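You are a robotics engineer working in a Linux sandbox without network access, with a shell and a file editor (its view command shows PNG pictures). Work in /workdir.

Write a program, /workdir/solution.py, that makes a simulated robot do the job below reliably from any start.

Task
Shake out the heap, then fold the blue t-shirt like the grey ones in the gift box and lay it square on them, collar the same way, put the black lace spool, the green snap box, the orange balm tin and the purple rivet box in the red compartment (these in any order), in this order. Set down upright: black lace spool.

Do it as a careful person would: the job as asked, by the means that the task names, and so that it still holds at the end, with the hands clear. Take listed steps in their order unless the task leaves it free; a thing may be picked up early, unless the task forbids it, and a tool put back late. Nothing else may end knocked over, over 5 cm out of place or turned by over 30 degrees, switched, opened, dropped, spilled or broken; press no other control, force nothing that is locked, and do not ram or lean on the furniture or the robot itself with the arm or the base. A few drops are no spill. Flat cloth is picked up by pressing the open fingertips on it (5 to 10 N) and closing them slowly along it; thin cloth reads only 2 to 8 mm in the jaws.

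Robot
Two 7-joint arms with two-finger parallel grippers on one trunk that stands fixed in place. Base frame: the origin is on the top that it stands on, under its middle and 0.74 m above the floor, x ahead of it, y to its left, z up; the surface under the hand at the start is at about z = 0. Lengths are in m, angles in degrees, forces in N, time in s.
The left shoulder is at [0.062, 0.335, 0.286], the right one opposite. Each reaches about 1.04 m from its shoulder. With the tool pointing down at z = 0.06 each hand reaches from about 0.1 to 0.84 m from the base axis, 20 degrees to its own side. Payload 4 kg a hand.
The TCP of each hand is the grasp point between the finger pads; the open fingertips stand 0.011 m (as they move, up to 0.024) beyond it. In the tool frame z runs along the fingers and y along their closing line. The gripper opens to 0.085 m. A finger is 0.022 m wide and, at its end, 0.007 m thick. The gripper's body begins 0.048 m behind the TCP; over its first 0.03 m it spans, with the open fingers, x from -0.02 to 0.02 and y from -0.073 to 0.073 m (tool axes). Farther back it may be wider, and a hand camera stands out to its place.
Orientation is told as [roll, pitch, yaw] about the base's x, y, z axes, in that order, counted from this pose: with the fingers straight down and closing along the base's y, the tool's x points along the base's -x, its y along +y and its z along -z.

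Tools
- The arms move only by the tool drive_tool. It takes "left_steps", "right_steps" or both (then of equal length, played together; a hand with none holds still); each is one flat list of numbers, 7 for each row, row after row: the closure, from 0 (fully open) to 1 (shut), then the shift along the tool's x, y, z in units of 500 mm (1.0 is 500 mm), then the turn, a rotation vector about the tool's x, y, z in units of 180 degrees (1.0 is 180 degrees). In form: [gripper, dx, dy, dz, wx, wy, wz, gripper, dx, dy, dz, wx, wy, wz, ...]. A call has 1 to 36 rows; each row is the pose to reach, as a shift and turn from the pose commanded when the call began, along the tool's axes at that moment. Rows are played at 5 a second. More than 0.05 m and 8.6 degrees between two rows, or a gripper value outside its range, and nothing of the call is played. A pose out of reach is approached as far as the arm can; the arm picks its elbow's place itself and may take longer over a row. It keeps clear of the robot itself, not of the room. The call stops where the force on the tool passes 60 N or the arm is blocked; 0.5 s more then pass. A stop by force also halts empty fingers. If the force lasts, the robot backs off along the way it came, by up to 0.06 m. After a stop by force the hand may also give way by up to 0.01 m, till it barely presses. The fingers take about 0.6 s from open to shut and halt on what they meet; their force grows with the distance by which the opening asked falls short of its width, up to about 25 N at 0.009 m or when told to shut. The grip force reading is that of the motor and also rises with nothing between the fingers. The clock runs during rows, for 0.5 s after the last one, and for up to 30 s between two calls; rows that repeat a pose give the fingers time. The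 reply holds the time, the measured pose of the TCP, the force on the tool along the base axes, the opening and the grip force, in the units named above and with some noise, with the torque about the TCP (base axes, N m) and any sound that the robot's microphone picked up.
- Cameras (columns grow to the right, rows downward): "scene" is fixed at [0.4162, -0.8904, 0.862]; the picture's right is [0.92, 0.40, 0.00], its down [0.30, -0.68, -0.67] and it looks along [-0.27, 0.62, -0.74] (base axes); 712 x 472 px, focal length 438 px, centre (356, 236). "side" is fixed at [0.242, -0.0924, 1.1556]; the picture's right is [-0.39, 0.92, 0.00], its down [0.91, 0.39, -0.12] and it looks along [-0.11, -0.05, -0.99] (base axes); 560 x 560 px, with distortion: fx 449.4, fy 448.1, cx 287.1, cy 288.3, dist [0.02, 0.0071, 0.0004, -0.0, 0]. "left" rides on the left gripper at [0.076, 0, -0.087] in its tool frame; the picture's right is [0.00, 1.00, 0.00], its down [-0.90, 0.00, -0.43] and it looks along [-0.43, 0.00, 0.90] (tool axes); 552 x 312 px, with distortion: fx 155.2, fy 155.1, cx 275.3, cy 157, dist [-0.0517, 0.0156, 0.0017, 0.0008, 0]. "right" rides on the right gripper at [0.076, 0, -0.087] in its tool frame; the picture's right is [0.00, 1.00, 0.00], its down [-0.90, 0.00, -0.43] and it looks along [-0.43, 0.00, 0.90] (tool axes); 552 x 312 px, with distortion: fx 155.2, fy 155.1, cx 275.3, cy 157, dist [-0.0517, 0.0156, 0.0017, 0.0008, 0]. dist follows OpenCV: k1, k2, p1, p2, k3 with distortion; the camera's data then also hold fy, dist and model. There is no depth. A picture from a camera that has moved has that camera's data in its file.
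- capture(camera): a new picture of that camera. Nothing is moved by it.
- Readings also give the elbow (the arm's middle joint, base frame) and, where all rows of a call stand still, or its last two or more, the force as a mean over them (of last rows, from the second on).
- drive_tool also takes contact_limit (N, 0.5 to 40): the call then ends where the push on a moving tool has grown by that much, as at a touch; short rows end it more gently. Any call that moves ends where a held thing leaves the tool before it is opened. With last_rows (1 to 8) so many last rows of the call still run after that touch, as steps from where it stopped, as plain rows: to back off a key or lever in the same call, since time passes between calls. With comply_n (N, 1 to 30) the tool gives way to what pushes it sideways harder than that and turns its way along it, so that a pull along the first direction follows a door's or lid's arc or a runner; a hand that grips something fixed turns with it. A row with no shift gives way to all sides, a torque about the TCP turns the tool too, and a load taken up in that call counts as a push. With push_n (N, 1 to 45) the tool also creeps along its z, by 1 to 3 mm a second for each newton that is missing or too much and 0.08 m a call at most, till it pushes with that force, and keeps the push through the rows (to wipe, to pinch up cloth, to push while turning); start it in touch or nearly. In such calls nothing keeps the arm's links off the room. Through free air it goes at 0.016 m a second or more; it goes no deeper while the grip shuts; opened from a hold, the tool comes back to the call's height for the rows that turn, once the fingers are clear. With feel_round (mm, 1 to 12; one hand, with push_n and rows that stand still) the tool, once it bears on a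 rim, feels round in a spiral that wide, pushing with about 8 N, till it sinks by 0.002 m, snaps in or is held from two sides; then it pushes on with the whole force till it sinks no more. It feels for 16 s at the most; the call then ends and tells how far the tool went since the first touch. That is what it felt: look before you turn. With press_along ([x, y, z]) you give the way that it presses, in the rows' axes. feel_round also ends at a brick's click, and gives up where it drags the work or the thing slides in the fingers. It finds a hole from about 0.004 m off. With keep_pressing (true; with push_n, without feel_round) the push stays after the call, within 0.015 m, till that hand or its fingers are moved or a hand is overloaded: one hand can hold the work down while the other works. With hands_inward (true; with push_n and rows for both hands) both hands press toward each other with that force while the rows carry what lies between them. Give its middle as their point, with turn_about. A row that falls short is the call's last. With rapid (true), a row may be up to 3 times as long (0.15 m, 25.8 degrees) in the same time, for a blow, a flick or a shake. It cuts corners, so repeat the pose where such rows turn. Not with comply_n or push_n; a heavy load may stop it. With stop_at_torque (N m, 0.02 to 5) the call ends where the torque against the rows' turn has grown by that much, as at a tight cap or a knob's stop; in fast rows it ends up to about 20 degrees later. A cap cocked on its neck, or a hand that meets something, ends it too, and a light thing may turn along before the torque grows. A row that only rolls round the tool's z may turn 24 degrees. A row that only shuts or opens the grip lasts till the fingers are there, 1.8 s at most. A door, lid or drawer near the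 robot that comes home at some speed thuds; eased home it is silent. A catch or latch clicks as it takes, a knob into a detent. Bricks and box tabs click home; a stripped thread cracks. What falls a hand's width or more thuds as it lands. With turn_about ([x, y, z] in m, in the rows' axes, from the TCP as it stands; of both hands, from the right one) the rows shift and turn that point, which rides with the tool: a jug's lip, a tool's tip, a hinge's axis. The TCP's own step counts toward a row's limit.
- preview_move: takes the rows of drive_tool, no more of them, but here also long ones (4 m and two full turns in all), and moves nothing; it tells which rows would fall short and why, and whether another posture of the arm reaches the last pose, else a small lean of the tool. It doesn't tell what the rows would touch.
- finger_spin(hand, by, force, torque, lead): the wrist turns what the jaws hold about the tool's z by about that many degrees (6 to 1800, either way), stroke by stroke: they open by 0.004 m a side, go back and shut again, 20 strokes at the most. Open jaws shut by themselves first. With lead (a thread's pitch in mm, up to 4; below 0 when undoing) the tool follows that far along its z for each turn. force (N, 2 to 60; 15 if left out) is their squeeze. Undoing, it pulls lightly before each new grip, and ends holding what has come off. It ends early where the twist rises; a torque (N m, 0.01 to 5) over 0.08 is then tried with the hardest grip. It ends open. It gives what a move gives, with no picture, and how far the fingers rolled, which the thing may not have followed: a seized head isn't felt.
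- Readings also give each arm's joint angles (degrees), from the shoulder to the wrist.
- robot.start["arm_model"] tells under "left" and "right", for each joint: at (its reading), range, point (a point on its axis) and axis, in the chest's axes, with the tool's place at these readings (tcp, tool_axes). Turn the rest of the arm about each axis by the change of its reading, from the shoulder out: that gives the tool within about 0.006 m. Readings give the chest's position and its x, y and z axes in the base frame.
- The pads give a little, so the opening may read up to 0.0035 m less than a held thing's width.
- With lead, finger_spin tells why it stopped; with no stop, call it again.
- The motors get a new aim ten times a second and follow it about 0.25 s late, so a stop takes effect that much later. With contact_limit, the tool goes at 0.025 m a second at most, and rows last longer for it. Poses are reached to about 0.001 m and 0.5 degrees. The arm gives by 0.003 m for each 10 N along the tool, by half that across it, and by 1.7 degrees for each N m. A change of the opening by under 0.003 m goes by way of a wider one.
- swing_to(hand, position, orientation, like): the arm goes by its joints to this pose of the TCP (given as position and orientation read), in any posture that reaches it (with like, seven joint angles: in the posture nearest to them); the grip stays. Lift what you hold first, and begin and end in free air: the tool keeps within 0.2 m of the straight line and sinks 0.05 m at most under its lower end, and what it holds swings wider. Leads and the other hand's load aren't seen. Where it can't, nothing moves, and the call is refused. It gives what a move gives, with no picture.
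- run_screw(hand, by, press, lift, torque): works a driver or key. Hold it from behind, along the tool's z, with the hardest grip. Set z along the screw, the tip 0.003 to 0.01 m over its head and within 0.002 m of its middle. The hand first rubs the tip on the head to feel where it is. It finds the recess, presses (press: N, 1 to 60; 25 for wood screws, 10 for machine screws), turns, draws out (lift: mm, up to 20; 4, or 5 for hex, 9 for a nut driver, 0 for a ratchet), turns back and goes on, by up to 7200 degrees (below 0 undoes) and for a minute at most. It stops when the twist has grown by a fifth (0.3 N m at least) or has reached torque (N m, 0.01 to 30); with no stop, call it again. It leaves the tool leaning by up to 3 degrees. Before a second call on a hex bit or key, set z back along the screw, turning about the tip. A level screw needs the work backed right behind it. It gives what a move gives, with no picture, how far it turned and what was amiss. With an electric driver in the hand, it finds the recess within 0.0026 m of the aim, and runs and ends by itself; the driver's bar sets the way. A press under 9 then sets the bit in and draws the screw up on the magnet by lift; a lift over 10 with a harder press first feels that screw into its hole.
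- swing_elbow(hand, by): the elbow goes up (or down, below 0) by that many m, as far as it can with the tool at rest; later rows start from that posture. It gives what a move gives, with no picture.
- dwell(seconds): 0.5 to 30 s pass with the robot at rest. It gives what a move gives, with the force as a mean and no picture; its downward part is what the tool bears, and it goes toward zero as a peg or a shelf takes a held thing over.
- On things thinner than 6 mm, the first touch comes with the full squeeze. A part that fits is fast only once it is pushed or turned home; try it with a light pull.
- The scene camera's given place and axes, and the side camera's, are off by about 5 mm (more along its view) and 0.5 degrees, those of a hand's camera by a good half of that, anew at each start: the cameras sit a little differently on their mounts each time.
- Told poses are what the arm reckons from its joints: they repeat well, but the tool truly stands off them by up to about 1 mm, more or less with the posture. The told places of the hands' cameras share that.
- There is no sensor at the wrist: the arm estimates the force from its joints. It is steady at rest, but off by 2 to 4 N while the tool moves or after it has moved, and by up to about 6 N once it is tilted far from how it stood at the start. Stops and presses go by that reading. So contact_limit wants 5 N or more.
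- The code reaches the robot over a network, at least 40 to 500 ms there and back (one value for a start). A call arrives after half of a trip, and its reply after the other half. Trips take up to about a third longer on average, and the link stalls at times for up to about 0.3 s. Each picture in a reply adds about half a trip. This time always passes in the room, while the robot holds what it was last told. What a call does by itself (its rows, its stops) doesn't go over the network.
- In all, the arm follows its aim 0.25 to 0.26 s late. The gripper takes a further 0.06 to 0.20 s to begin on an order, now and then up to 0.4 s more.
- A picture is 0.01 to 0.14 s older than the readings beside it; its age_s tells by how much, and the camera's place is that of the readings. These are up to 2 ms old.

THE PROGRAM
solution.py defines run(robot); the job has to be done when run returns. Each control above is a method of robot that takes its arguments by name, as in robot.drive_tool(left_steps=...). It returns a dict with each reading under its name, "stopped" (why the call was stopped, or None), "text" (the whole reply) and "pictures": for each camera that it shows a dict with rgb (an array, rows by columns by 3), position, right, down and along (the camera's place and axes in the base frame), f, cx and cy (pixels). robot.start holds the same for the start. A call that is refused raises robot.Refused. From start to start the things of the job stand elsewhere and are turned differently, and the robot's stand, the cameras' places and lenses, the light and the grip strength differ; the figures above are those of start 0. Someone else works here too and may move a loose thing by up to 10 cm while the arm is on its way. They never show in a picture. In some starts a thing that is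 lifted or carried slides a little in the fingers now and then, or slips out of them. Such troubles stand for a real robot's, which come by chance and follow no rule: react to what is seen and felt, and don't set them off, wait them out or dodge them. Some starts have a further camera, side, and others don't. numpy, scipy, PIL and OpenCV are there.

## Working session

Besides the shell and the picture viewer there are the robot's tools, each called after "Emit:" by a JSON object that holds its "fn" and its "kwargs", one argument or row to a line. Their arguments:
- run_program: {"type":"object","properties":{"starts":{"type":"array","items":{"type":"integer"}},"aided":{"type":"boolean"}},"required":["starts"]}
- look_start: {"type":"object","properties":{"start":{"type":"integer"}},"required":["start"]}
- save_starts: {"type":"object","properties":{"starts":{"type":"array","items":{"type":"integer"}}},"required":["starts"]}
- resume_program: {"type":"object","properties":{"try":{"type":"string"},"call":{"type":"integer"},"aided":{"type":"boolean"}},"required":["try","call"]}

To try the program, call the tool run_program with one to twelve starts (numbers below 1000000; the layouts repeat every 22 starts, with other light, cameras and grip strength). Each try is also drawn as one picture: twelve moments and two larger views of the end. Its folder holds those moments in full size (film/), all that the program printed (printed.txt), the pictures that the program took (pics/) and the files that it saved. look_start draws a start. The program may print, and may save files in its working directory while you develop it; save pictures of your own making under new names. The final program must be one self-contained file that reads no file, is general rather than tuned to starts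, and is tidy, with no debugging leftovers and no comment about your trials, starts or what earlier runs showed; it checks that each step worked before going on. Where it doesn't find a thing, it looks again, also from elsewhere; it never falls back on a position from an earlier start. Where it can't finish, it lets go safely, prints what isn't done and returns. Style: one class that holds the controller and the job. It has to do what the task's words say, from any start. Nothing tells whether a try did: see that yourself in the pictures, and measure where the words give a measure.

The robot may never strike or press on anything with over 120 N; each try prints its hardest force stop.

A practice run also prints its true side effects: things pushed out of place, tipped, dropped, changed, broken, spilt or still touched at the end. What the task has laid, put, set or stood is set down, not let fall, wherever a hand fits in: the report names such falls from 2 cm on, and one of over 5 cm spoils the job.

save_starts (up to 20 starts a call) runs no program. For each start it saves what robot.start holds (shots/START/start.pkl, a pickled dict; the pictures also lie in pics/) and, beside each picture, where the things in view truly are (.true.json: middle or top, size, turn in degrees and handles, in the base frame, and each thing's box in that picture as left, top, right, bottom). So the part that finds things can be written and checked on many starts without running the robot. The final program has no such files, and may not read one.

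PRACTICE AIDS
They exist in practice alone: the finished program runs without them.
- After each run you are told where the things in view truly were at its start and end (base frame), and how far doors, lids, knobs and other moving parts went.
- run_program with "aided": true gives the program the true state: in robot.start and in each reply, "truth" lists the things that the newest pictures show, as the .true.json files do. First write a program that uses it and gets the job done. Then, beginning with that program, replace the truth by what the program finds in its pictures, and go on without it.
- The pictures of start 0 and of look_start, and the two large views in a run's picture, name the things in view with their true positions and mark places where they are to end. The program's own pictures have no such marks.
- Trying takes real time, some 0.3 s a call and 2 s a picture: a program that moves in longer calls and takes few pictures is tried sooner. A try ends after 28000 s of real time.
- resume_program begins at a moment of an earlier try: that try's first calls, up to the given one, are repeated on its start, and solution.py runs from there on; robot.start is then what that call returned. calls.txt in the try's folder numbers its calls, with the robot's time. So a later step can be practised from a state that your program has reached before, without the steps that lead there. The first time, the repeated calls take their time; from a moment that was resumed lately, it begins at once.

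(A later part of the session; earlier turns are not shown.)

View /workdir/dev/m1.png

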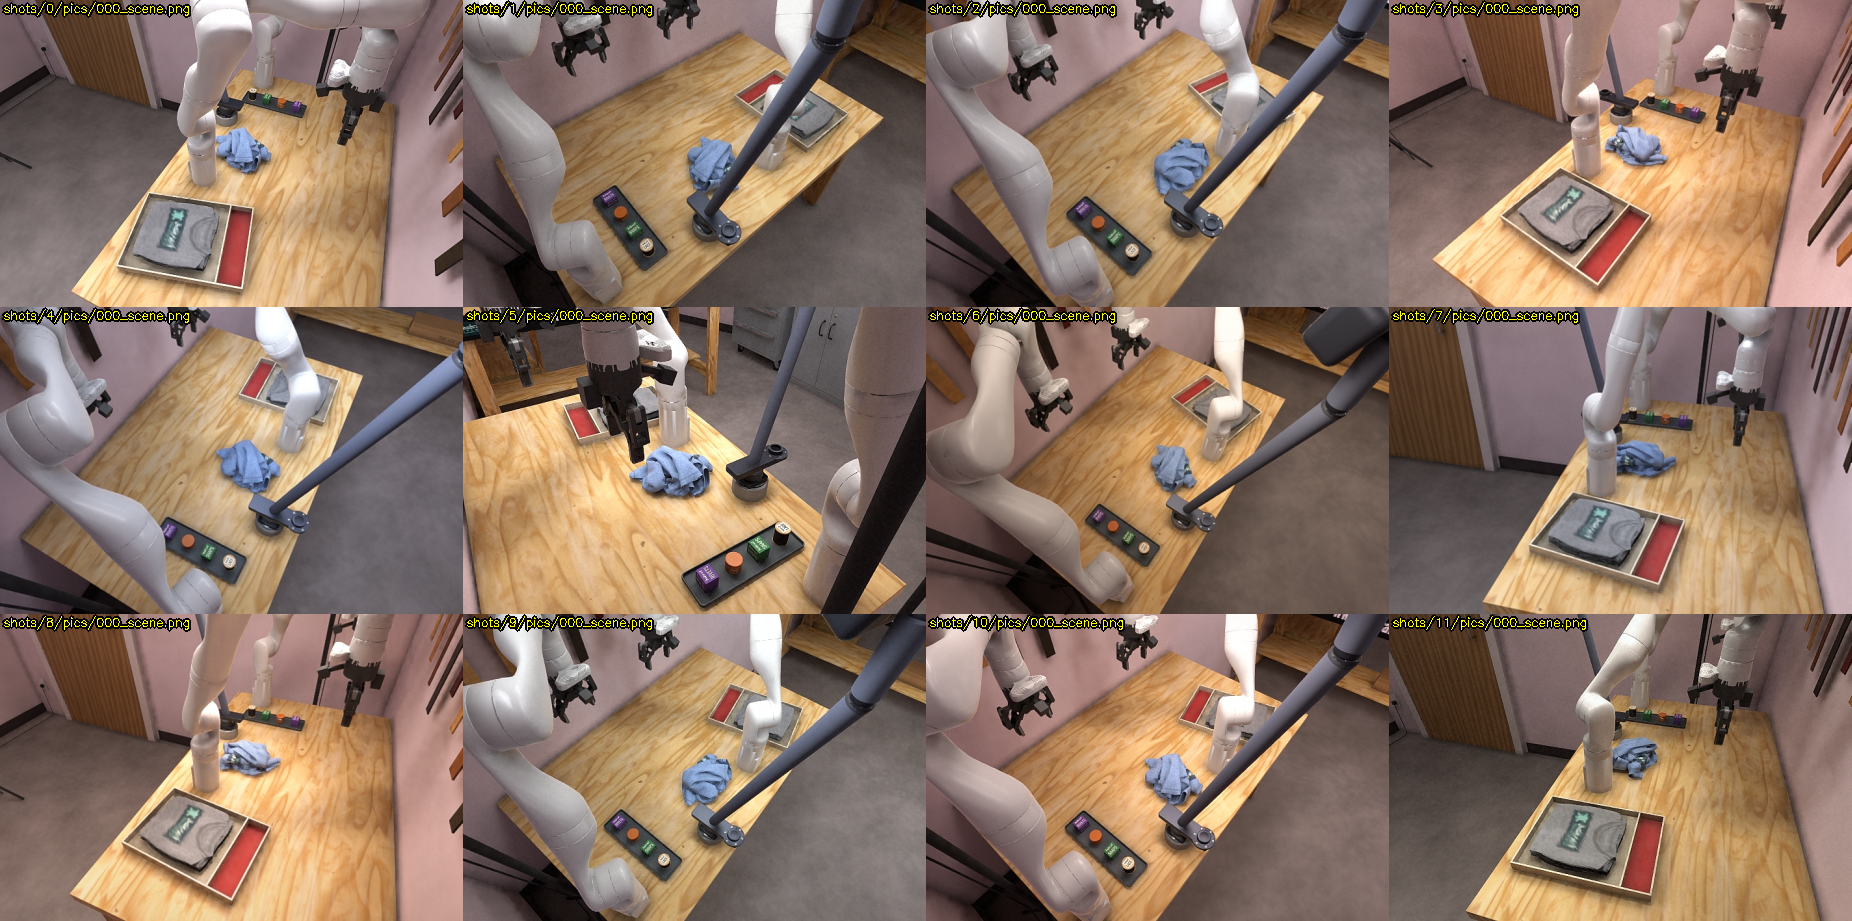

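View /workdir/dev/m2.png

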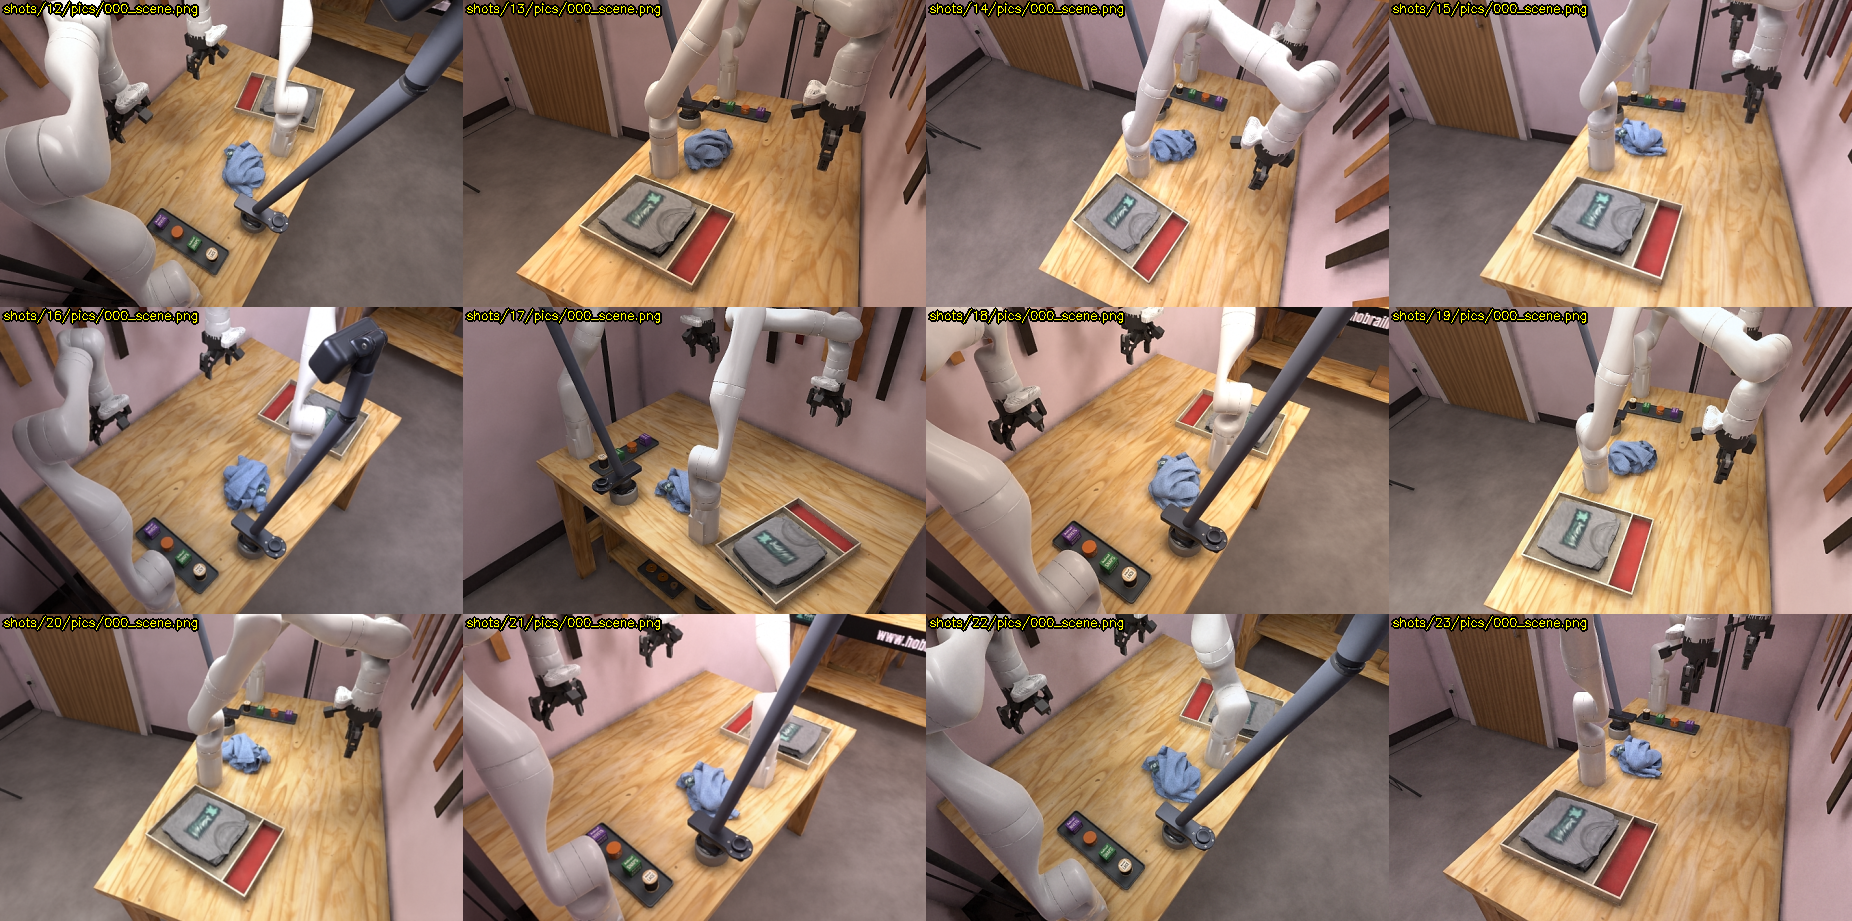

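```bash
cd /workdir; python3 -c "
import pickle,json,glob
for s in range(40):
    d=pickle.load(open(f'shots/{s}/start.pkl','rb'))
    T={}
    for f in glob.glob(f'shots/{s}/pics/*.true.json'):
        for t in json.load(open(f))['things']: T[t['name']]=t
    print(s,list(d['pictures']),d['left_position'],d['right_position'],d['chest position'],d['chest axes'][0],d['pictures']['scene']['position'],d['pictures']['scene']['rgb'].shape,d['pictures']['scene']['f'],d['pictures']['left']['f'],d['pictures']['left']['rgb'].shape, d['pictures'].get('side',{}).get('position'))
    for n,t in T.items(): print('    ',n,t.get('centre',t.get('top')),t.get('size'),t.get('yaw'),t.get('lies_open'), t.get('foot_top_z'))
"
```

```text
0 ['scene', 'right', 'left', 'side'] [0.4562, 0.0595, 0.3704] [0.4665, -0.2788, 0.351] [-0.0001, 0.0, 0.2859] [1.0, -0.0004, 0.0] [ 0.4162 -0.8904  0.862 ] (472, 712, 3) 437.5 155.2 (312, 552, 3) [ 0.242  -0.0924  1.1556]
     blue t-shirt [0.143, -0.165, 0.03] None None 0.18 None
     black lace spool [0.055, 0.185, 0.029] [0.038, 0.038, 0.05] -90.0 None [0.004, 0.054]
     red compartment [0.273, -0.534, 0.004] [0.246, 0.068] -76.0 None None
     green snap box [0.127, 0.185, 0.022] [0.04, 0.034, 0.036] -90.0 None [0.004, 0.04]
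     orange balm tin [0.199, 0.185, 0.021] [0.039, 0.039, 0.034] -90.0 None [0.004, 0.038]
     purple rivet box [0.271, 0.185, 0.022] [0.04, 0.034, 0.036] -90.0 None [0.004, 0.04]
1 ['scene', 'right', 'left', 'side'] [0.4563, 0.0546, 0.3706] [0.4691, -0.2749, 0.3391] [0.0001, 0.0, 0.2859] [1.0, -0.0004, 0.0] [-0.2877  0.2867  0.9098] (472, 712, 3) 485.8 155.2 (312, 552, 3) [ 0.036  -0.4792  1.1581]
     blue t-shirt [0.154, -0.157, 0.03] None None 0.17 None
     black lace spool [0.055, 0.185, 0.029] [0.038, 0.038, 0.05] -90.0 None [0.004, 0.054]
     red compartment [0.318, -0.587, 0.004] [0.246, 0.068] -89.0 None None
     green snap box [0.127, 0.185, 0.022] [0.04, 0.034, 0.036] -90.0 None [0.004, 0.04]
     orange balm tin [0.199, 0.185, 0.021] [0.039, 0.039, 0.034] -90.0 None [0.004, 0.038]
     purple rivet box [0.271, 0.185, 0.022] [0.04, 0.034, 0.036] -90.0 None [0.004, 0.04]
2 ['scene', 'right', 'left', 'side'] [0.5416, 0.0502, 0.282] [0.4987, -0.4136, 0.2735] [-0.0, 0.0, 0.2857] [1.0, -0.0004, 0.0] [-0.1996  0.3599  0.9209] (472, 712, 3) 473.1 155.2 (312, 552, 3) [-7.0000e-04 -2.5350e-01  1.5641e+00]
     blue t-shirt [0.142, -0.157, 0.03] None None 0.18 None
     black lace spool [0.055, 0.185, 0.029] [0.038, 0.038, 0.05] -90.0 None [0.004, 0.054]
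     red compartment [0.294, -0.616, 0.004] [0.246, 0.068] -108.0 None None
     green snap box [0.127, 0.185, 0.022] [0.04, 0.034, 0.036] -90.0 None [0.004, 0.04]
     orange balm tin [0.199, 0.185, 0.021] [0.039, 0.039, 0.034] -90.0 None [0.004, 0.038]
     purple rivet box [0.271, 0.185, 0.022] [0.04, 0.034, 0.036] -90.0 None [0.004, 0.04]
3 ['scene', 'right', 'left', 'side'] [0.4548, 0.0692, 0.3708] [0.468, -0.2767, 0.3212] [0.0001, 0.0001, 0.2857] [1.0, -0.0004, 0.0] [ 0.5589 -0.947   0.7417] (472, 712, 3) 457.5 155.2 (312, 552, 3) [ 0.1918 -0.5921  1.1085]
     blue t-shirt [0.152, -0.155, 0.03] None None 0.18 None
     black lace spool [0.055, 0.185, 0.029] [0.038, 0.038, 0.05] -90.0 None [0.004, 0.054]
     red compartment [0.305, -0.552, 0.004] [0.246, 0.068] -94.0 None None
     green snap box [0.127, 0.185, 0.022] [0.04, 0.034, 0.036] -90.0 None [0.004, 0.04]
     orange balm tin [0.199, 0.185, 0.021] [0.039, 0.039, 0.034] -90.0 None [0.004, 0.038]
     purple rivet box [0.271, 0.185, 0.022] [0.04, 0.034, 0.036] -90.0 None [0.004, 0.04]
4 ['scene', 'right', 'left', 'side'] [0.5383, 0.0719, 0.2919] [0.5246, -0.3946, 0.2811] [-0.0001, 0.0, 0.2858] [1.0, -0.0004, 0.0] [-0.0527  0.3736  0.9594] (472, 712, 3) 460.5 155.2 (312, 552, 3) [ 0.186  -0.1622  1.2056]
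     blue t-shirt [0.152, -0.155, 0.03] None None 0.18 None
     black lace spool [0.055, 0.185, 0.029] [0.038, 0.038, 0.05] -90.0 None [0.004, 0.054]
     red compartment [0.307, -0.58, 0.004] [0.246, 0.068] -87.0 None None
     green snap box [0.127, 0.185, 0.022] [0.04, 0.034, 0.036] -90.0 None [0.004, 0.04]
     orange balm tin [0.199, 0.185, 0.021] [0.039, 0.039, 0.034] -90.0 None [0.004, 0.038]
     purple rivet box [0.271, 0.185, 0.022] [0.04, 0.034, 0.036] -90.0 None [0.004, 0.04]
5 ['scene', 'right', 'left', 'side'] [0.3688, 0.0711, 0.3512] [0.4594, -0.2903, 0.3539] [-0.0001, -0.0001, 0.2858] [1.0, -0.0004, 0.0] [0.5291 0.5343 0.6919] (472, 712, 3) 531.2 155.2 (312, 552, 3) [ 0.2329 -0.4503  1.1715]
     blue t-shirt [0.154, -0.157, 0.03] None None 0.17 None
     black lace spool [0.055, 0.185, 0.029] [0.038, 0.038, 0.05] -90.0 None [0.004, 0.054]
     red compartment [0.294, -0.592, 0.004] [0.246, 0.068] -95.0 None None
     green snap box [0.127, 0.185, 0.022] [0.04, 0.034, 0.036] -90.0 None [0.004, 0.04]
     orange balm tin [0.199, 0.185, 0.021] [0.039, 0.039, 0.034] -90.0 None [0.004, 0.038]
     purple rivet box [0.271, 0.185, 0.022] [0.04, 0.034, 0.036] -90.0 None [0.004, 0.04]
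     gift tray [0.163, 0.185, 0.007] [0.09, 0.3, 0.013] -90.0 None [0.0, 0.013]
6 ['scene', 'right', 'left', 'side'] [0.4539, 0.0703, 0.3636] [0.4575, -0.2948, 0.3444] [0.0, -0.0001, 0.2859] [1.0, -0.0004, 0.0] [-0.0973  0.3177  0.9845] (472, 712, 3) 396.6 155.2 (312, 552, 3) [ 0.2757 -0.4657  1.1759]
     blue t-shirt [0.154, -0.157, 0.03] None None 0.17 None
     black lace spool [0.055, 0.185, 0.029] [0.038, 0.038, 0.05] -90.0 None [0.004, 0.054]
     red compartment [0.311, -0.612, 0.004] [0.246, 0.068] -104.0 None None
     green snap box [0.127, 0.185, 0.022] [0.04, 0.034, 0.036] -90.0 None [0.004, 0.04]
     orange balm tin [0.199, 0.185, 0.021] [0.039, 0.039, 0.034] -90.0 None [0.004, 0.038]
     purple rivet box [0.271, 0.185, 0.022] [0.04, 0.034, 0.036] -90.0 None [0.004, 0.04]
7 ['scene', 'right', 'left', 'side'] [0.4562, 0.0584, 0.3707] [0.4558, -0.3575, 0.2754] [-0.0001, 0.0, 0.2858] [1.0, -0.0004, 0.0] [ 0.3666 -1.412   0.8326] (472, 712, 3) 642.2 155.2 (312, 552, 3) [-0.0624 -0.4593  1.1411]
     blue t-shirt [0.15, -0.154, 0.03] None None 0.18 None
     black lace spool [0.055, 0.185, 0.029] [0.038, 0.038, 0.05] -90.0 None [0.004, 0.054]
     red compartment [0.287, -0.581, 0.004] [0.246, 0.068] -98.0 None None
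     green snap box [0.127, 0.185, 0.022] [0.04, 0.034, 0.036] -90.0 None [0.004, 0.04]
     orange balm tin [0.199, 0.185, 0.021] [0.039, 0.039, 0.034] -90.0 None [0.004, 0.038]
     purple rivet box [0.271, 0.185, 0.022] [0.04, 0.034, 0.036] -90.0 None [0.004, 0.04]
8 ['scene', 'right', 'left', 'side'] [0.4549, 0.07, 0.3699] [0.4643, -0.2839, 0.3613] [0.0, -0.0001, 0.2857] [1.0, -0.0004, 0.0] [ 0.4331 -1.0184  0.7544] (472, 712, 3) 443.6 155.2 (312, 552, 3) [-0.232  -0.5102  1.4519]
     blue t-shirt [0.15, -0.154, 0.03] None None 0.18 None
     black lace spool [0.055, 0.185, 0.029] [0.038, 0.038, 0.05] -90.0 None [0.004, 0.054]
     red compartment [0.283, -0.575, 0.004] [0.246, 0.068] -96.0 None None
     green snap box [0.127, 0.185, 0.022] [0.04, 0.034, 0.036] -90.0 None [0.004, 0.04]
     orange balm tin [0.199, 0.185, 0.021] [0.039, 0.039, 0.034] -90.0 None [0.004, 0.038]
     purple rivet box [0.271, 0.185, 0.022] [0.04, 0.034, 0.036] -90.0 None [0.004, 0.04]
9 ['scene', 'right', 'left', 'side'] [0.4549, 0.0661, 0.37] [0.4669, -0.2781, 0.3366] [-0.0001, -0.0, 0.2858] [1.0, -0.0004, 0.0] [-0.1532  0.3036  0.9509] (472, 712, 3) 423.1 155.2 (312, 552, 3) [ 0.2735 -0.1338  1.1605]
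     blue t-shirt [0.142, -0.157, 0.03] None None 0.18 None
     black lace spool [0.055, 0.185, 0.029] [0.038, 0.038, 0.05] -90.0 None [0.004, 0.054]
     red compartment [0.31, -0.542, 0.004] [0.246, 0.068] -78.0 None None
     green snap box [0.127, 0.185, 0.022] [0.04, 0.034, 0.036] -90.0 None [0.004, 0.04]
     orange balm tin [0.199, 0.185, 0.021] [0.039, 0.039, 0.034] -90.0 None [0.004, 0.038]
     purple rivet box [0.271, 0.185, 0.022] [0.04, 0.034, 0.036] -90.0 None [0.004, 0.04]
10 ['scene', 'right', 'left', 'side'] [0.4441, 0.1174, 0.3306] [0.4509, -0.3029, 0.3109] [0.0001, -0.0, 0.2857] [1.0, -0.0004, 0.0] [-0.1824  0.3397  0.9111] (472, 712, 3) 440.5 155.2 (312, 552, 3) [ 0.0721 -0.2591  1.1677]
     blue t-shirt [0.152, -0.155, 0.03] None None 0.18 None
     black lace spool [0.055, 0.185, 0.029] [0.038, 0.038, 0.05] -90.0 None [0.004, 0.054]
     red compartment [0.312, -0.549, 0.004] [0.246, 0.068] -76.0 None None
     green snap box [0.127, 0.185, 0.022] [0.04, 0.034, 0.036] -90.0 None [0.004, 0.04]
     orange balm tin [0.199, 0.185, 0.021] [0.039, 0.039, 0.034] -90.0 None [0.004, 0.038]
     purple rivet box [0.271, 0.185, 0.022] [0.04, 0.034, 0.036] -90.0 None [0.004, 0.04]
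     gift tray [0.163, 0.185, 0.007] [0.09, 0.3, 0.013] -90.0 None [0.0, 0.013]
11 ['scene', 'right', 'left', 'side'] [0.4531, 0.0769, 0.3102] [0.4099, -0.3561, 0.2908] [0.0, 0.0, 0.2858] [1.0, -0.0004, 0.0] [ 0.3407 -1.0757  0.6956] (472, 712, 3) 454.6 155.2 (312, 552, 3) [-0.2836  0.0284  1.4313]
     blue t-shirt [0.143, -0.156, 0.03] None None 0.17 None
     black lace spool [0.055, 0.185, 0.029] [0.038, 0.038, 0.05] -90.0 None [0.004, 0.054]
     red compartment [0.27, -0.574, 0.004] [0.246, 0.068] -89.0 None None
     green snap box [0.127, 0.185, 0.022] [0.04, 0.034, 0.036] -90.0 None [0.004, 0.04]
     orange balm tin [0.199, 0.185, 0.021] [0.039, 0.039, 0.034] -90.0 None [0.004, 0.038]
     purple rivet box [0.271, 0.185, 0.022] [0.04, 0.034, 0.036] -90.0 None [0.004, 0.04]
     gift tray [0.163, 0.185, 0.007] [0.09, 0.3, 0.013] -90.0 None [0.0, 0.013]
12 ['scene', 'right', 'left', 'side'] [0.3695, 0.0689, 0.3653] [0.3721, -0.2699, 0.3251] [-0.0, 0.0001, 0.2859] [1.0, 0.0, 0.0] [-0.1068  0.3155  0.9445] (472, 712, 3) 414.2 155.2 (312, 552, 3) [ 0.2057 -0.4262  1.4793]
     blue t-shirt [0.141, -0.161, 0.03] None None 0.18 None
     black lace spool [0.055, 0.185, 0.029] [0.038, 0.038, 0.05] -90.0 None [0.004, 0.054]
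     red compartment [0.319, -0.537, 0.004] [0.246, 0.068] -78.0 None None
     green snap box [0.127, 0.185, 0.022] [0.04, 0.034, 0.036] -90.0 None [0.004, 0.04]
     orange balm tin [0.199, 0.185, 0.021] [0.039, 0.039, 0.034] -90.0 None [0.004, 0.038]
     purple rivet box [0.271, 0.185, 0.022] [0.04, 0.034, 0.036] -90.0 None [0.004, 0.04]
     gift tray [0.163, 0.185, 0.007] [0.09, 0.3, 0.013] -90.0 None [0.0, 0.013]
13 ['scene', 'right', 'left', 'side'] [0.4557, 0.0606, 0.3702] [0.5411, -0.4068, 0.2738] [0.0, -0.0001, 0.2858] [1.0, -0.0004, 0.0] [ 0.5031 -1.0605  0.7088] (472, 712, 3) 474.7 155.2 (312, 552, 3) [-0.0973 -0.1815  1.1612]
     blue t-shirt [0.153, -0.164, 0.03] None None 0.17 None
     black lace spool [0.055, 0.185, 0.029] [0.038, 0.038, 0.05] -90.0 None [0.004, 0.054]
     red compartment [0.303, -0.572, 0.004] [0.246, 0.068] -95.0 None None
     green snap box [0.127, 0.185, 0.022] [0.04, 0.034, 0.036] -90.0 None [0.004, 0.04]
     orange balm tin [0.199, 0.185, 0.021] [0.039, 0.039, 0.034] -90.0 None [0.004, 0.038]
     purple rivet box [0.271, 0.185, 0.022] [0.04, 0.034, 0.036] -90.0 None [0.004, 0.04]
14 ['scene', 'right', 'left', 'side'] [0.4593, 0.027, 0.3706] [0.4693, -0.4002, 0.3609] [-0.0001, 0.0, 0.2858] [1.0, 0.0, 0.0] [ 0.3524 -0.8358  0.9946] (472, 712, 3) 400.6 155.2 (312, 552, 3) [-0.1225 -0.3885  1.1518]
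     blue t-shirt [0.148, -0.167, 0.03] None None 0.18 None
     black lace spool [0.055, 0.185, 0.029] [0.038, 0.038, 0.05] -90.0 None [0.004, 0.054]
     red compartment [0.271, -0.599, 0.004] [0.246, 0.068] -103.0 None None
     green snap box [0.127, 0.185, 0.022] [0.04, 0.034, 0.036] -90.0 None [0.004, 0.04]
     orange balm tin [0.199, 0.185, 0.021] [0.039, 0.039, 0.034] -90.0 None [0.004, 0.038]
     purple rivet box [0.271, 0.185, 0.022] [0.04, 0.034, 0.036] -90.0 None [0.004, 0.04]
15 ['scene', 'right', 'left', 'side'] [0.4543, 0.0756, 0.3578] [0.5065, -0.3078, 0.2772] [-0.0001, 0.0, 0.2859] [1.0, 0.0, 0.0] [ 0.3522 -1.1331  0.6946] (472, 712, 3) 455.1 155.2 (312, 552, 3) [ 0.3593 -0.514   1.1667]
     blue t-shirt [0.154, -0.157, 0.03] None None 0.17 None
     black lace spool [0.055, 0.185, 0.029] [0.038, 0.038, 0.05] -90.0 None [0.004, 0.054]
     red compartment [0.32, -0.61, 0.004] [0.246, 0.068] -96.0 None None
     green snap box [0.127, 0.185, 0.022] [0.04, 0.034, 0.036] -90.0 None [0.004, 0.04]
     orange balm tin [0.199, 0.185, 0.021] [0.039, 0.039, 0.034] -90.0 None [0.004, 0.038]
     purple rivet box [0.271, 0.185, 0.022] [0.04, 0.034, 0.036] -90.0 None [0.004, 0.04]
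16 ['scene', 'right', 'left', 'side'] [0.4428, 0.1243, 0.3265] [0.3773, -0.2627, 0.3549] [0.0, 0.0, 0.286] [1.0, 0.0, 0.0] [-0.3196  0.4755  1.2212] (472, 712, 3) 627.3 155.2 (312, 552, 3) [ 0.3261 -0.38    1.1566]
     blue t-shirt [0.155, -0.158, 0.03] None None 0.17 None
     black lace spool [0.055, 0.185, 0.029] [0.038, 0.038, 0.05] -90.0 None [0.004, 0.054]
     red compartment [0.311, -0.576, 0.004] [0.246, 0.068] -84.0 None None
     green snap box [0.127, 0.185, 0.022] [0.04, 0.034, 0.036] -90.0 None [0.004, 0.04]
     orange balm tin [0.199, 0.185, 0.021] [0.039, 0.039, 0.034] -90.0 None [0.004, 0.038]
     purple rivet box [0.271, 0.185, 0.022] [0.04, 0.034, 0.036] -90.0 None [0.004, 0.04]
     gift tray [0.163, 0.185, 0.007] [0.09, 0.3, 0.013] -90.0 None [0.0, 0.013]
17 ['scene', 'right', 'left', 'side'] [0.4577, 0.0411, 0.3706] [0.5345, -0.448, 0.2715] [-0.0, 0.0, 0.2857] [1.0, -0.0004, 0.0] [-0.6637 -0.9434  1.0134] (472, 712, 3) 648.4 155.2 (312, 552, 3) [ 0.0766 -0.2644  1.2091]
     blue t-shirt [0.154, -0.163, 0.03] None None 0.18 None
     black lace spool [0.055, 0.185, 0.029] [0.038, 0.038, 0.05] -90.0 None [0.004, 0.054]
     red compartment [0.324, -0.594, 0.004] [0.246, 0.068] -101.0 None None
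     green snap box [0.127, 0.185, 0.022] [0.04, 0.034, 0.036] -90.0 None [0.004, 0.04]
     orange balm tin [0.199, 0.185, 0.021] [0.039, 0.039, 0.034] -90.0 None [0.004, 0.038]
     purple rivet box [0.271, 0.185, 0.022] [0.04, 0.034, 0.036] -90.0 None [0.004, 0.04]
18 ['scene', 'right', 'left', 'side'] [0.4449, 0.1151, 0.2645] [0.4208, -0.3427, 0.3013] [-0.0002, -0.0, 0.2855] [1.0, -0.0004, 0.0] [-0.1974  0.4095  0.8385] (472, 712, 3) 483.3 155.2 (312, 552, 3) [ 0.2209 -0.0246  1.1401]
     blue t-shirt [0.141, -0.16, 0.03] None None 0.18 None
     black lace spool [0.055, 0.185, 0.029] [0.038, 0.038, 0.05] -90.0 None [0.004, 0.054]
     red compartment [0.275, -0.539, 0.004] [0.246, 0.068] -85.0 None None
     green snap box [0.127, 0.185, 0.022] [0.04, 0.034, 0.036] -90.0 None [0.004, 0.04]
     orange balm tin [0.199, 0.185, 0.021] [0.039, 0.039, 0.034] -90.0 None [0.004, 0.038]
     purple rivet box [0.271, 0.185, 0.022] [0.04, 0.034, 0.036] -90.0 None [0.004, 0.04]
     gift tray [0.163, 0.185, 0.007] [0.09, 0.3, 0.013] -90.0 None [0.0, 0.013]
19 ['scene', 'right', 'left', 'side'] [0.4557, 0.0624, 0.3706] [0.4542, -0.3893, 0.3111] [-0.0001, 0.0, 0.2858] [1.0, -0.0004, 0.0] [ 0.3454 -0.9222  0.8725] (472, 712, 3) 418.6 155.2 (312, 552, 3) [-0.1809 -0.2618  1.4842]
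     blue t-shirt [0.148, -0.167, 0.03] None None 0.18 None
     black lace spool [0.055, 0.185, 0.029] [0.038, 0.038, 0.05] -90.0 None [0.004, 0.054]
     red compartment [0.268, -0.56, 0.004] [0.246, 0.068] -91.0 None None
     green snap box [0.127, 0.185, 0.022] [0.04, 0.034, 0.036] -90.0 None [0.004, 0.04]
     orange balm tin [0.199, 0.185, 0.021] [0.039, 0.039, 0.034] -90.0 None [0.004, 0.038]
     purple rivet box [0.271, 0.185, 0.022] [0.04, 0.034, 0.036] -90.0 None [0.004, 0.04]
20 ['scene', 'right', 'left', 'side'] [0.5416, 0.0486, 0.3118] [0.507, -0.3071, 0.2704] [-0.0, 0.0001, 0.2858] [1.0, 0.0, 0.0] [ 0.383  -1.0562  0.8147] (472, 712, 3) 440.2 155.2 (312, 552, 3) [-0.1163 -0.3518  1.1693]
< truncated lines 148-149 >
...4]
     red compartment [0.311, -0.604, 0.004] [0.246, 0.068] -104.0 None None
     green snap box [0.127, 0.185, 0.022] [0.04, 0.034, 0.036] -90.0 None [0.004, 0.04]
     orange balm tin [0.199, 0.185, 0.021] [0.039, 0.039, 0.034] -90.0 None [0.004, 0.038]
     purple rivet box [0.271, 0.185, 0.022] [0.04, 0.034, 0.036] -90.0 None [0.004, 0.04]
21 ['scene', 'right', 'left', 'side'] [0.4509, 0.0887, 0.2949] [0.4612, -0.2873, 0.3288] [-0.0, -0.0001, 0.2858] [1.0, -0.0004, 0.0] [-0.2743  0.4147  0.804 ] (472, 712, 3) 499.9 155.2 (312, 552, 3) [ 0.1728 -0.0831  1.1772]
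     blue t-shirt [0.143, -0.165, 0.03] None None 0.18 None
     black lace spool [0.055, 0.185, 0.029] [0.038, 0.038, 0.05] -90.0 None [0.004, 0.054]
     red compartment [0.282, -0.582, 0.004] [0.246, 0.068] -86.0 None None
     green snap box [0.127, 0.185, 0.022] [0.04, 0.034, 0.036] -90.0 None [0.004, 0.04]
     orange balm tin [0.199, 0.185, 0.021] [0.039, 0.039, 0.034] -90.0 None [0.004, 0.038]
     purple rivet box [0.271, 0.185, 0.022] [0.04, 0.034, 0.036] -90.0 None [0.004, 0.04]
     gift tray [0.163, 0.185, 0.007] [0.09, 0.3, 0.013] -90.0 None [0.0, 0.013]
22 ['scene', 'right', 'left', 'side'] [0.4527, 0.0824, 0.2981] [0.4679, -0.3555, 0.2889] [-0.0001, -0.0, 0.2859] [1.0, -0.0004, 0.0] [-0.1667  0.3285  0.9254] (472, 712, 3) 468.7 155.2 (312, 552, 3) [-0.0453 -0.3129  1.1434]
     blue t-shirt [0.143, -0.165, 0.03] None None 0.18 None
     black lace spool [0.055, 0.185, 0.029] [0.038, 0.038, 0.05] -90.0 None [0.004, 0.054]
     red compartment [0.273, -0.534, 0.004] [0.246, 0.068] -76.0 None None
     green snap box [0.127, 0.185, 0.022] [0.04, 0.034, 0.036] -90.0 None [0.004, 0.04]
     orange balm tin [0.199, 0.185, 0.021] [0.039, 0.039, 0.034] -90.0 None [0.004, 0.038]
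     purple rivet box [0.271, 0.185, 0.022] [0.04, 0.034, 0.036] -90.0 None [0.004, 0.04]
     gift tray [0.163, 0.185, 0.007] [0.09, 0.3, 0.013] -90.0 None [0.0, 0.013]
23 ['scene', 'right', 'left', 'side'] [0.4556, 0.0618, 0.3706] [0.3561, -0.2899, 0.3682] [-0.0002, 0.0, 0.2859] [1.0, 0.0, 0.0] [ 0.5211 -1.0388  0.6771] (472, 712, 3) 453.4 155.2 (312, 552, 3) [ 0.1733 -0.4211  1.1745]
     blue t-shirt [0.154, -0.157, 0.03] None None 0.17 None
     black lace spool [0.055, 0.185, 0.029] [0.038, 0.038, 0.05] -90.0 None [0.004, 0.054]
     red compartment [0.318, -0.587, 0.004] [0.246, 0.068] -89.0 None None
     green snap box [0.127, 0.185, 0.022] [0.04, 0.034, 0.036] -90.0 None [0.004, 0.04]
     orange balm tin [0.199, 0.185, 0.021] [0.039, 0.039, 0.034] -90.0 None [0.004, 0.038]
     purple rivet box [0.271, 0.185, 0.022] [0.04, 0.034, 0.036] -90.0 None [0.004, 0.04]
24 ['scene', 'right', 'left', 'side'] [0.4471, 0.1077, 0.3117] [0.4887, -0.4492, 0.3504] [-0.0, 0.0, 0.286] [1.0, -0.0004, 0.0] [ 0.3093 -1.1353  0.7035] (472, 712, 3) 448.9 155.2 (312, 552, 3) [-0.0015 -0.4814  1.1755]
     blue t-shirt [0.142, -0.157, 0.03] None None 0.18 None
     black lace spool [0.055, 0.185, 0.029] [0.038, 0.038, 0.05] -90.0 None [0.004, 0.054]
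     red compartment [0.294, -0.616, 0.004] [0.246, 0.068] -108.0 None None
     green snap box [0.127, 0.185, 0.022] [0.04, 0.034, 0.036] -90.0 None [0.004, 0.04]
     orange balm tin [0.199, 0.185, 0.021] [0.039, 0.039, 0.034] -90.0 None [0.004, 0.038]
     purple rivet box [0.271, 0.185, 0.022] [0.04, 0.034, 0.036] -90.0 None [0.004, 0.04]
     gift tray [0.163, 0.185, 0.007] [0.09, 0.3, 0.013] -90.0 None [0.0, 0.013]
25 ['scene', 'right', 'left', 'side'] [0.3664, 0.0864, 0.3553] [0.4624, -0.2861, 0.3302] [-0.0001, -0.0, 0.2859] [1.0, -0.0004, 0.0] [ 0.4421 -0.9569  0.7946] (472, 712, 3) 432.6 155.2 (312, 552, 3) [ 0.3393 -0.3793  1.1468]
     blue t-shirt [0.152, -0.155, 0.03] None None 0.18 None
     black lace spool [0.055, 0.185, 0.029] [0.038, 0.038, 0.05] -90.0 None [0.004, 0.054]
     red compartment [0.305, -0.552, 0.004] [0.246, 0.068] -94.0 None None
     green snap box [0.127, 0.185, 0.022] [0.04, 0.034, 0.036] -90.0 None [0.004, 0.04]
     orange balm tin [0.199, 0.185, 0.021] [0.039, 0.039, 0.034] -90.0 None [0.004, 0.038]
     purple rivet box [0.271, 0.185, 0.022] [0.04, 0.034, 0.036] -90.0 None [0.004, 0.04]
     gift tray [0.163, 0.185, 0.007] [0.09, 0.3, 0.013] -90.0 None [0.0, 0.013]
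26 ['scene', 'right', 'left', 'side'] [0.3689, 0.0705, 0.3531] [0.4374, -0.3227, 0.2845] [-0.0, 0.0, 0.2859] [1.0, -0.0004, 0.0] [ 0.5373 -1.3621  0.8224] (472, 712, 3) 640.6 155.2 (312, 552, 3) [ 0.0798 -0.0807  1.1666]
     blue t-shirt [0.152, -0.155, 0.03] None None 0.18 None
     black lace spool [0.055, 0.185, 0.029] [0.038, 0.038, 0.05] -90.0 None [0.004, 0.054]
     red compartment [0.307, -0.58, 0.004] [0.246, 0.068] -87.0 None None
     green snap box [0.127, 0.185, 0.022] [0.04, 0.034, 0.036] -90.0 None [0.004, 0.04]
     orange balm tin [0.199, 0.185, 0.021] [0.039, 0.039, 0.034] -90.0 None [0.004, 0.038]
     purple rivet box [0.271, 0.185, 0.022] [0.04, 0.034, 0.036] -90.0 None [0.004, 0.04]
     gift tray [0.163, 0.185, 0.007] [0.09, 0.3, 0.013] -90.0 None [0.0, 0.013]
27 ['scene', 'right', 'left', 'side'] [0.4577, 0.0461, 0.3692] [0.4313, -0.3326, 0.3175] [-0.0001, 0.0, 0.2858] [1.0, -0.0004, 0.0] [-0.1264  0.2802  0.9938] (472, 712, 3) 398.9 155.2 (312, 552, 3) [-0.1181 -0.43    1.1391]
     blue t-shirt [0.154, -0.157, 0.03] None None 0.17 None
     black lace spool [0.055, 0.185, 0.029] [0.038, 0.038, 0.05] -90.0 None [0.004, 0.054]
     red compartment [0.294, -0.592, 0.004] [0.246, 0.068] -95.0 None None
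     green snap box [0.127, 0.185, 0.022] [0.04, 0.034, 0.036] -90.0 None [0.004, 0.04]
     orange balm tin [0.199, 0.185, 0.021] [0.039, 0.039, 0.034] -90.0 None [0.004, 0.038]
     purple rivet box [0.271, 0.185, 0.022] [0.04, 0.034, 0.036] -90.0 None [0.004, 0.04]
28 ['scene', 'right', 'left', 'side'] [0.448, 0.1036, 0.2649] [0.3661, -0.2791, 0.3546] [0.0001, 0.0002, 0.2858] [1.0, -0.0004, 0.0] [ 0.4909 -1.3305  0.9584] (472, 712, 3) 596.7 155.2 (312, 552, 3) [ 0.3518 -0.3125  1.1806]
     blue t-shirt [0.154, -0.157, 0.03] None None 0.17 None
     black lace spool [0.055, 0.185, 0.029] [0.038, 0.038, 0.05] -90.0 None [0.004, 0.054]
     red compartment [0.311, -0.612, 0.004] [0.246, 0.068] -104.0 None None
     green snap box [0.127, 0.185, 0.022] [0.04, 0.034, 0.036] -90.0 None [0.004, 0.04]
     orange balm tin [0.199, 0.185, 0.021] [0.039, 0.039, 0.034] -90.0 None [0.004, 0.038]
     purple rivet box [0.271, 0.185, 0.022] [0.04, 0.034, 0.036] -90.0 None [0.004, 0.04]
     gift tray [0.163, 0.185, 0.007] [0.09, 0.3, 0.013] -90.0 None [0.0, 0.013]
29 ['scene', 'right', 'left', 'side'] [0.3685, 0.0762, 0.3675] [0.5087, -0.3602, 0.2674] [-0.0002, -0.0, 0.2857] [1.0, -0.0004, 0.0] [ 0.5107 -1.3702  0.884 ] (472, 712, 3) 644.6 155.2 (312, 552, 3) [-0.0244 -0.1711  1.1782]
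     blue t-shirt [0.15, -0.154, 0.03] None None 0.18 None
     black lace spool [0.055, 0.185, 0.029] [0.038, 0.038, 0.05] -90.0 None [0.004, 0.054]
     red compartment [0.287, -0.581, 0.004] [0.246, 0.068] -98.0 None None
     green snap box [0.127, 0.185, 0.022] [0.04, 0.034, 0.036] -90.0 None [0.004, 0.04]
     orange balm tin [0.199, 0.185, 0.021] [0.039, 0.039, 0.034] -90.0 None [0.004, 0.038]
     purple rivet box [0.271, 0.185, 0.022] [0.04, 0.034, 0.036] -90.0 None [0.004, 0.04]
     gift tray [0.163, 0.185, 0.007] [0.09, 0.3, 0.013] -90.0 None [0.0, 0.013]
30 ['scene', 'right', 'left', 'side'] [0.4581, 0.0414, 0.3705] [0.3952, -0.2359, 0.3637] [-0.0, 0.0, 0.2857] [1.0, -0.0004, 0.0] [-0.2701  0.2882  0.9155] (472, 712, 3) 467.7 155.2 (312, 552, 3) [ 0.0183 -0.5125  1.5019]
     blue t-shirt [0.15, -0.154, 0.03] None None 0.18 None
     black lace spool [0.055, 0.185, 0.029] [0.038, 0.038, 0.05] -90.0 None [0.004, 0.054]
     red compartment [0.283, -0.575, 0.004] [0.246, 0.068] -96.0 None None
     green snap box [0.127, 0.185, 0.022] [0.04, 0.034, 0.036] -90.0 None [0.004, 0.04]
     orange balm tin [0.199, 0.185, 0.021] [0.039, 0.039, 0.034] -90.0 None [0.004, 0.038]
     purple rivet box [0.271, 0.185, 0.022] [0.04, 0.034, 0.036] -90.0 None [0.004, 0.04]
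31 ['scene', 'right', 'left', 'side'] [0.5389, 0.0722, 0.2883] [0.3699, -0.2736, 0.3382] [-0.0001, 0.0001, 0.2857] [1.0, -0.0004, 0.0] [-0.2434  0.4978  1.2393] (472, 712, 3) 628.2 155.2 (312, 552, 3) [ 0.1974 -0.3542  1.1844]
     blue t-shirt [0.142, -0.157, 0.03] None None 0.18 None
     black lace spool [0.055, 0.185, 0.029] [0.038, 0.038, 0.05] -90.0 None [0.004, 0.054]
     red compartment [0.31, -0.542, 0.004] [0.246, 0.068] -78.0 None None
     green snap box [0.127, 0.185, 0.022] [0.04, 0.034, 0.036] -90.0 None [0.004, 0.04]
     orange balm tin [0.199, 0.185, 0.021] [0.039, 0.039, 0.034] -90.0 None [0.004, 0.038]
     purple rivet box [0.271, 0.185, 0.022] [0.04, 0.034, 0.036] -90.0 None [0.004, 0.04]
32 ['scene', 'right', 'left', 'side'] [0.4488, 0.0992, 0.2847] [0.4664, -0.2791, 0.3024] [-0.0, -0.0001, 0.2858] [1.0, -0.0004, 0.0] [ 0.3745 -1.0254  0.7358] (472, 712, 3) 444.4 155.2 (312, 552, 3) [ 0.1935 -0.0689  1.1606]
     blue t-shirt [0.152, -0.155, 0.03] None None 0.18 None
     black lace spool [0.055, 0.185, 0.029] [0.038, 0.038, 0.05] -90.0 None [0.004, 0.054]
     red compartment [0.312, -0.549, 0.004] [0.246, 0.068] -76.0 None None
     green snap box [0.127, 0.185, 0.022] [0.04, 0.034, 0.036] -90.0 None [0.004, 0.04]
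     orange balm tin [0.199, 0.185, 0.021] [0.039, 0.039, 0.034] -90.0 None [0.004, 0.038]
     purple rivet box [0.271, 0.185, 0.022] [0.04, 0.034, 0.036] -90.0 None [0.004, 0.04]
     gift tray [0.163, 0.185, 0.007] [0.09, 0.3, 0.013] -90.0 None [0.0, 0.013]
33 ['scene', 'right', 'left', 'side'] [0.4486, 0.1004, 0.2918] [0.3654, -0.2784, 0.3641] [-0.0001, 0.0001, 0.2858] [1.0, 0.0, 0.0] [ 0.4781 -1.0442  0.6727] (472, 712, 3) 466.3 155.2 (312, 552, 3) [ 0.0164 -0.0341  1.151 ]
     blue t-shirt [0.143, -0.156, 0.03] None None 0.17 None
     black lace spool [0.055, 0.185, 0.029] [0.038, 0.038, 0.05] -90.0 None [0.004, 0.054]
     red compartment [0.27, -0.574, 0.004] [0.246, 0.068] -89.0 None None
     green snap box [0.127, 0.185, 0.022] [0.04, 0.034, 0.036] -90.0 None [0.004, 0.04]
     orange balm tin [0.199, 0.185, 0.021] [0.039, 0.039, 0.034] -90.0 None [0.004, 0.038]
     purple rivet box [0.271, 0.185, 0.022] [0.04, 0.034, 0.036] -90.0 None [0.004, 0.04]
     gift tray [0.163, 0.185, 0.007] [0.09, 0.3, 0.013] -90.0 None [0.0, 0.013]
34 ['scene', 'right', 'left', 'side'] [0.4567, 0.0534, 0.3704] [0.4489, -0.306, 0.3041] [0.0, -0.0, 0.2858] [1.0, -0.0004, 0.0] [-0.1551  0.3583  0.9053] (472, 712, 3) 441.5 155.2 (312, 552, 3) [-0.024  -0.1928  1.1496]
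     blue t-shirt [0.141, -0.161, 0.03] None None 0.18 None
     black lace spool [0.055, 0.185, 0.029] [0.038, 0.038, 0.05] -90.0 None [0.004, 0.054]
     red compartment [0.319, -0.537, 0.004] [0.246, 0.068] -78.0 None None
     green snap box [0.127, 0.185, 0.022] [0.04, 0.034, 0.036] -90.0 None [0.004, 0.04]
     orange balm tin [0.199, 0.185, 0.021] [0.039, 0.039, 0.034] -90.0 None [0.004, 0.038]
     purple rivet box [0.271, 0.185, 0.022] [0.04, 0.034, 0.036] -90.0 None [0.004, 0.04]
35 ['scene', 'right', 'left', 'side'] [0.4519, 0.0874, 0.2775] [0.4507, -0.3031, 0.2944] [-0.0001, -0.0, 0.2859] [1.0, -0.0004, 0.0] [-0.1775  0.4206  0.85  ] (472, 712, 3) 470.1 155.2 (312, 552, 3) [ 0.2226 -0.2602  1.1801]
     blue t-shirt [0.153, -0.164, 0.03] None None 0.17 None
     black lace spool [0.055, 0.185, 0.029] [0.038, 0.038, 0.05] -90.0 None [0.004, 0.054]
     red compartment [0.303, -0.572, 0.004] [0.246, 0.068] -95.0 None None
     green snap box [0.127, 0.185, 0.022] [0.04, 0.034, 0.036] -90.0 None [0.004, 0.04]
     orange balm tin [0.199, 0.185, 0.021] [0.039, 0.039, 0.034] -90.0 None [0.004, 0.038]
     purple rivet box [0.271, 0.185, 0.022] [0.04, 0.034, 0.036] -90.0 None [0.004, 0.04]
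     gift tray [0.163, 0.185, 0.007] [0.09, 0.3, 0.013] -90.0 None [0.0, 0.013]
36 ['scene', 'right', 'left', 'side'] [0.458, 0.036, 0.3706] [0.4638, -0.2841, 0.3247] [-0.0, 0.0002, 0.2858] [1.0, -0.0004, 0.0] [ 0.4269 -1.0677  0.7229] (472, 712, 3) 453.2 155.2 (312, 552, 3) [-0.1539 -0.236   1.1508]
     blue t-shirt [0.148, -0.167, 0.03] None None 0.18 None
     black lace spool [0.055, 0.185, 0.029] [0.038, 0.038, 0.05] -90.0 None [0.004, 0.054]
     red compartment [0.271, -0.599, 0.004] [0.246, 0.068] -103.0 None None
     green snap box [0.127, 0.185, 0.022] [0.04, 0.034, 0.036] -90.0 None [0.004, 0.04]
     orange balm tin [0.199, 0.185, 0.021] [0.039, 0.039, 0.034] -90.0 None [0.004, 0.038]
     purple rivet box [0.271, 0.185, 0.022] [0.04, 0.034, 0.036] -90.0 None [0.004, 0.04]
37 ['scene', 'right', 'left', 'side'] [0.5413, 0.0513, 0.3106] [0.3759, -0.2655, 0.3233] [-0.0001, 0.0001, 0.2857] [1.0, 0.0, 0.0] [-0.2332  0.4363  0.8232] (472, 712, 3) 483.4 155.2 (312, 552, 3) [-0.0589 -0.542   1.5207]
     blue t-shirt [0.154, -0.157, 0.03] None None 0.17 None
     black lace spool [0.055, 0.185, 0.029] [0.038, 0.038, 0.05] -90.0 None [0.004, 0.054]
     red compartment [0.32, -0.61, 0.004] [0.246, 0.068] -96.0 None None
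     green snap box [0.127, 0.185, 0.022] [0.04, 0.034, 0.036] -90.0 None [0.004, 0.04]
     orange balm tin [0.199, 0.185, 0.021] [0.039, 0.039, 0.034] -90.0 None [0.004, 0.038]
     purple rivet box [0.271, 0.185, 0.022] [0.04, 0.034, 0.036] -90.0 None [0.004, 0.04]
38 ['scene', 'right', 'left', 'side'] [0.4555, 0.0635, 0.3705] [0.3553, -0.2916, 0.3472] [-0.0001, 0.0001, 0.286] [1.0, 0.0, 0.0] [-0.2859  0.3756  0.8312] (472, 712, 3) 497.3 155.2 (312, 552, 3) [ 0.1409 -0.4269  1.1684]
     blue t-shirt [0.155, -0.158, 0.03] None None 0.17 None
     black lace spool [0.055, 0.185, 0.029] [0.038, 0.038, 0.05] -90.0 None [0.004, 0.054]
     red compartment [0.311, -0.576, 0.004] [0.246, 0.068] -84.0 None None
     green snap box [0.127, 0.185, 0.022] [0.04, 0.034, 0.036] -90.0 None [0.004, 0.04]
     orange balm tin [0.199, 0.185, 0.021] [0.039, 0.039, 0.034] -90.0 None [0.004, 0.038]
     purple rivet box [0.271, 0.185, 0.022] [0.04, 0.034, 0.036] -90.0 None [0.004, 0.04]
39 ['scene', 'right', 'left', 'side'] [0.4454, 0.1137, 0.2965] [0.4882, -0.3785, 0.283] [-0.0001, 0.0002, 0.2859] [1.0, -0.0004, 0.0] [-0.0531  0.3977  0.9338] (472, 712, 3) 424.4 155.2 (312, 552, 3) [-0.0357 -0.2722  1.1821]
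     blue t-shirt [0.154, -0.163, 0.03] None None 0.18 None
     black lace spool [0.055, 0.185, 0.029] [0.038, 0.038, 0.05] -90.0 None [0.004, 0.054]
     red compartment [0.324, -0.594, 0.004] [0.246, 0.068] -101.0 None None
     green snap box [0.127, 0.185, 0.022] [0.04, 0.034, 0.036] -90.0 None [0.004, 0.04]
     orange balm tin [0.199, 0.185, 0.021] [0.039, 0.039, 0.034] -90.0 None [0.004, 0.038]
     purple rivet box [0.271, 0.185, 0.022] [0.04, 0.034, 0.036] -90.0 None [0.004, 0.04]
     gift tray [0.163, 0.185, 0.007] [0.09, 0.3, 0.013] -90.0 None [0.0, 0.013]
     cream gift box [0.182, -0.566, 0.015] [0.26, 0.37, 0.03] -101.0 None [0.0, 0.03]
```

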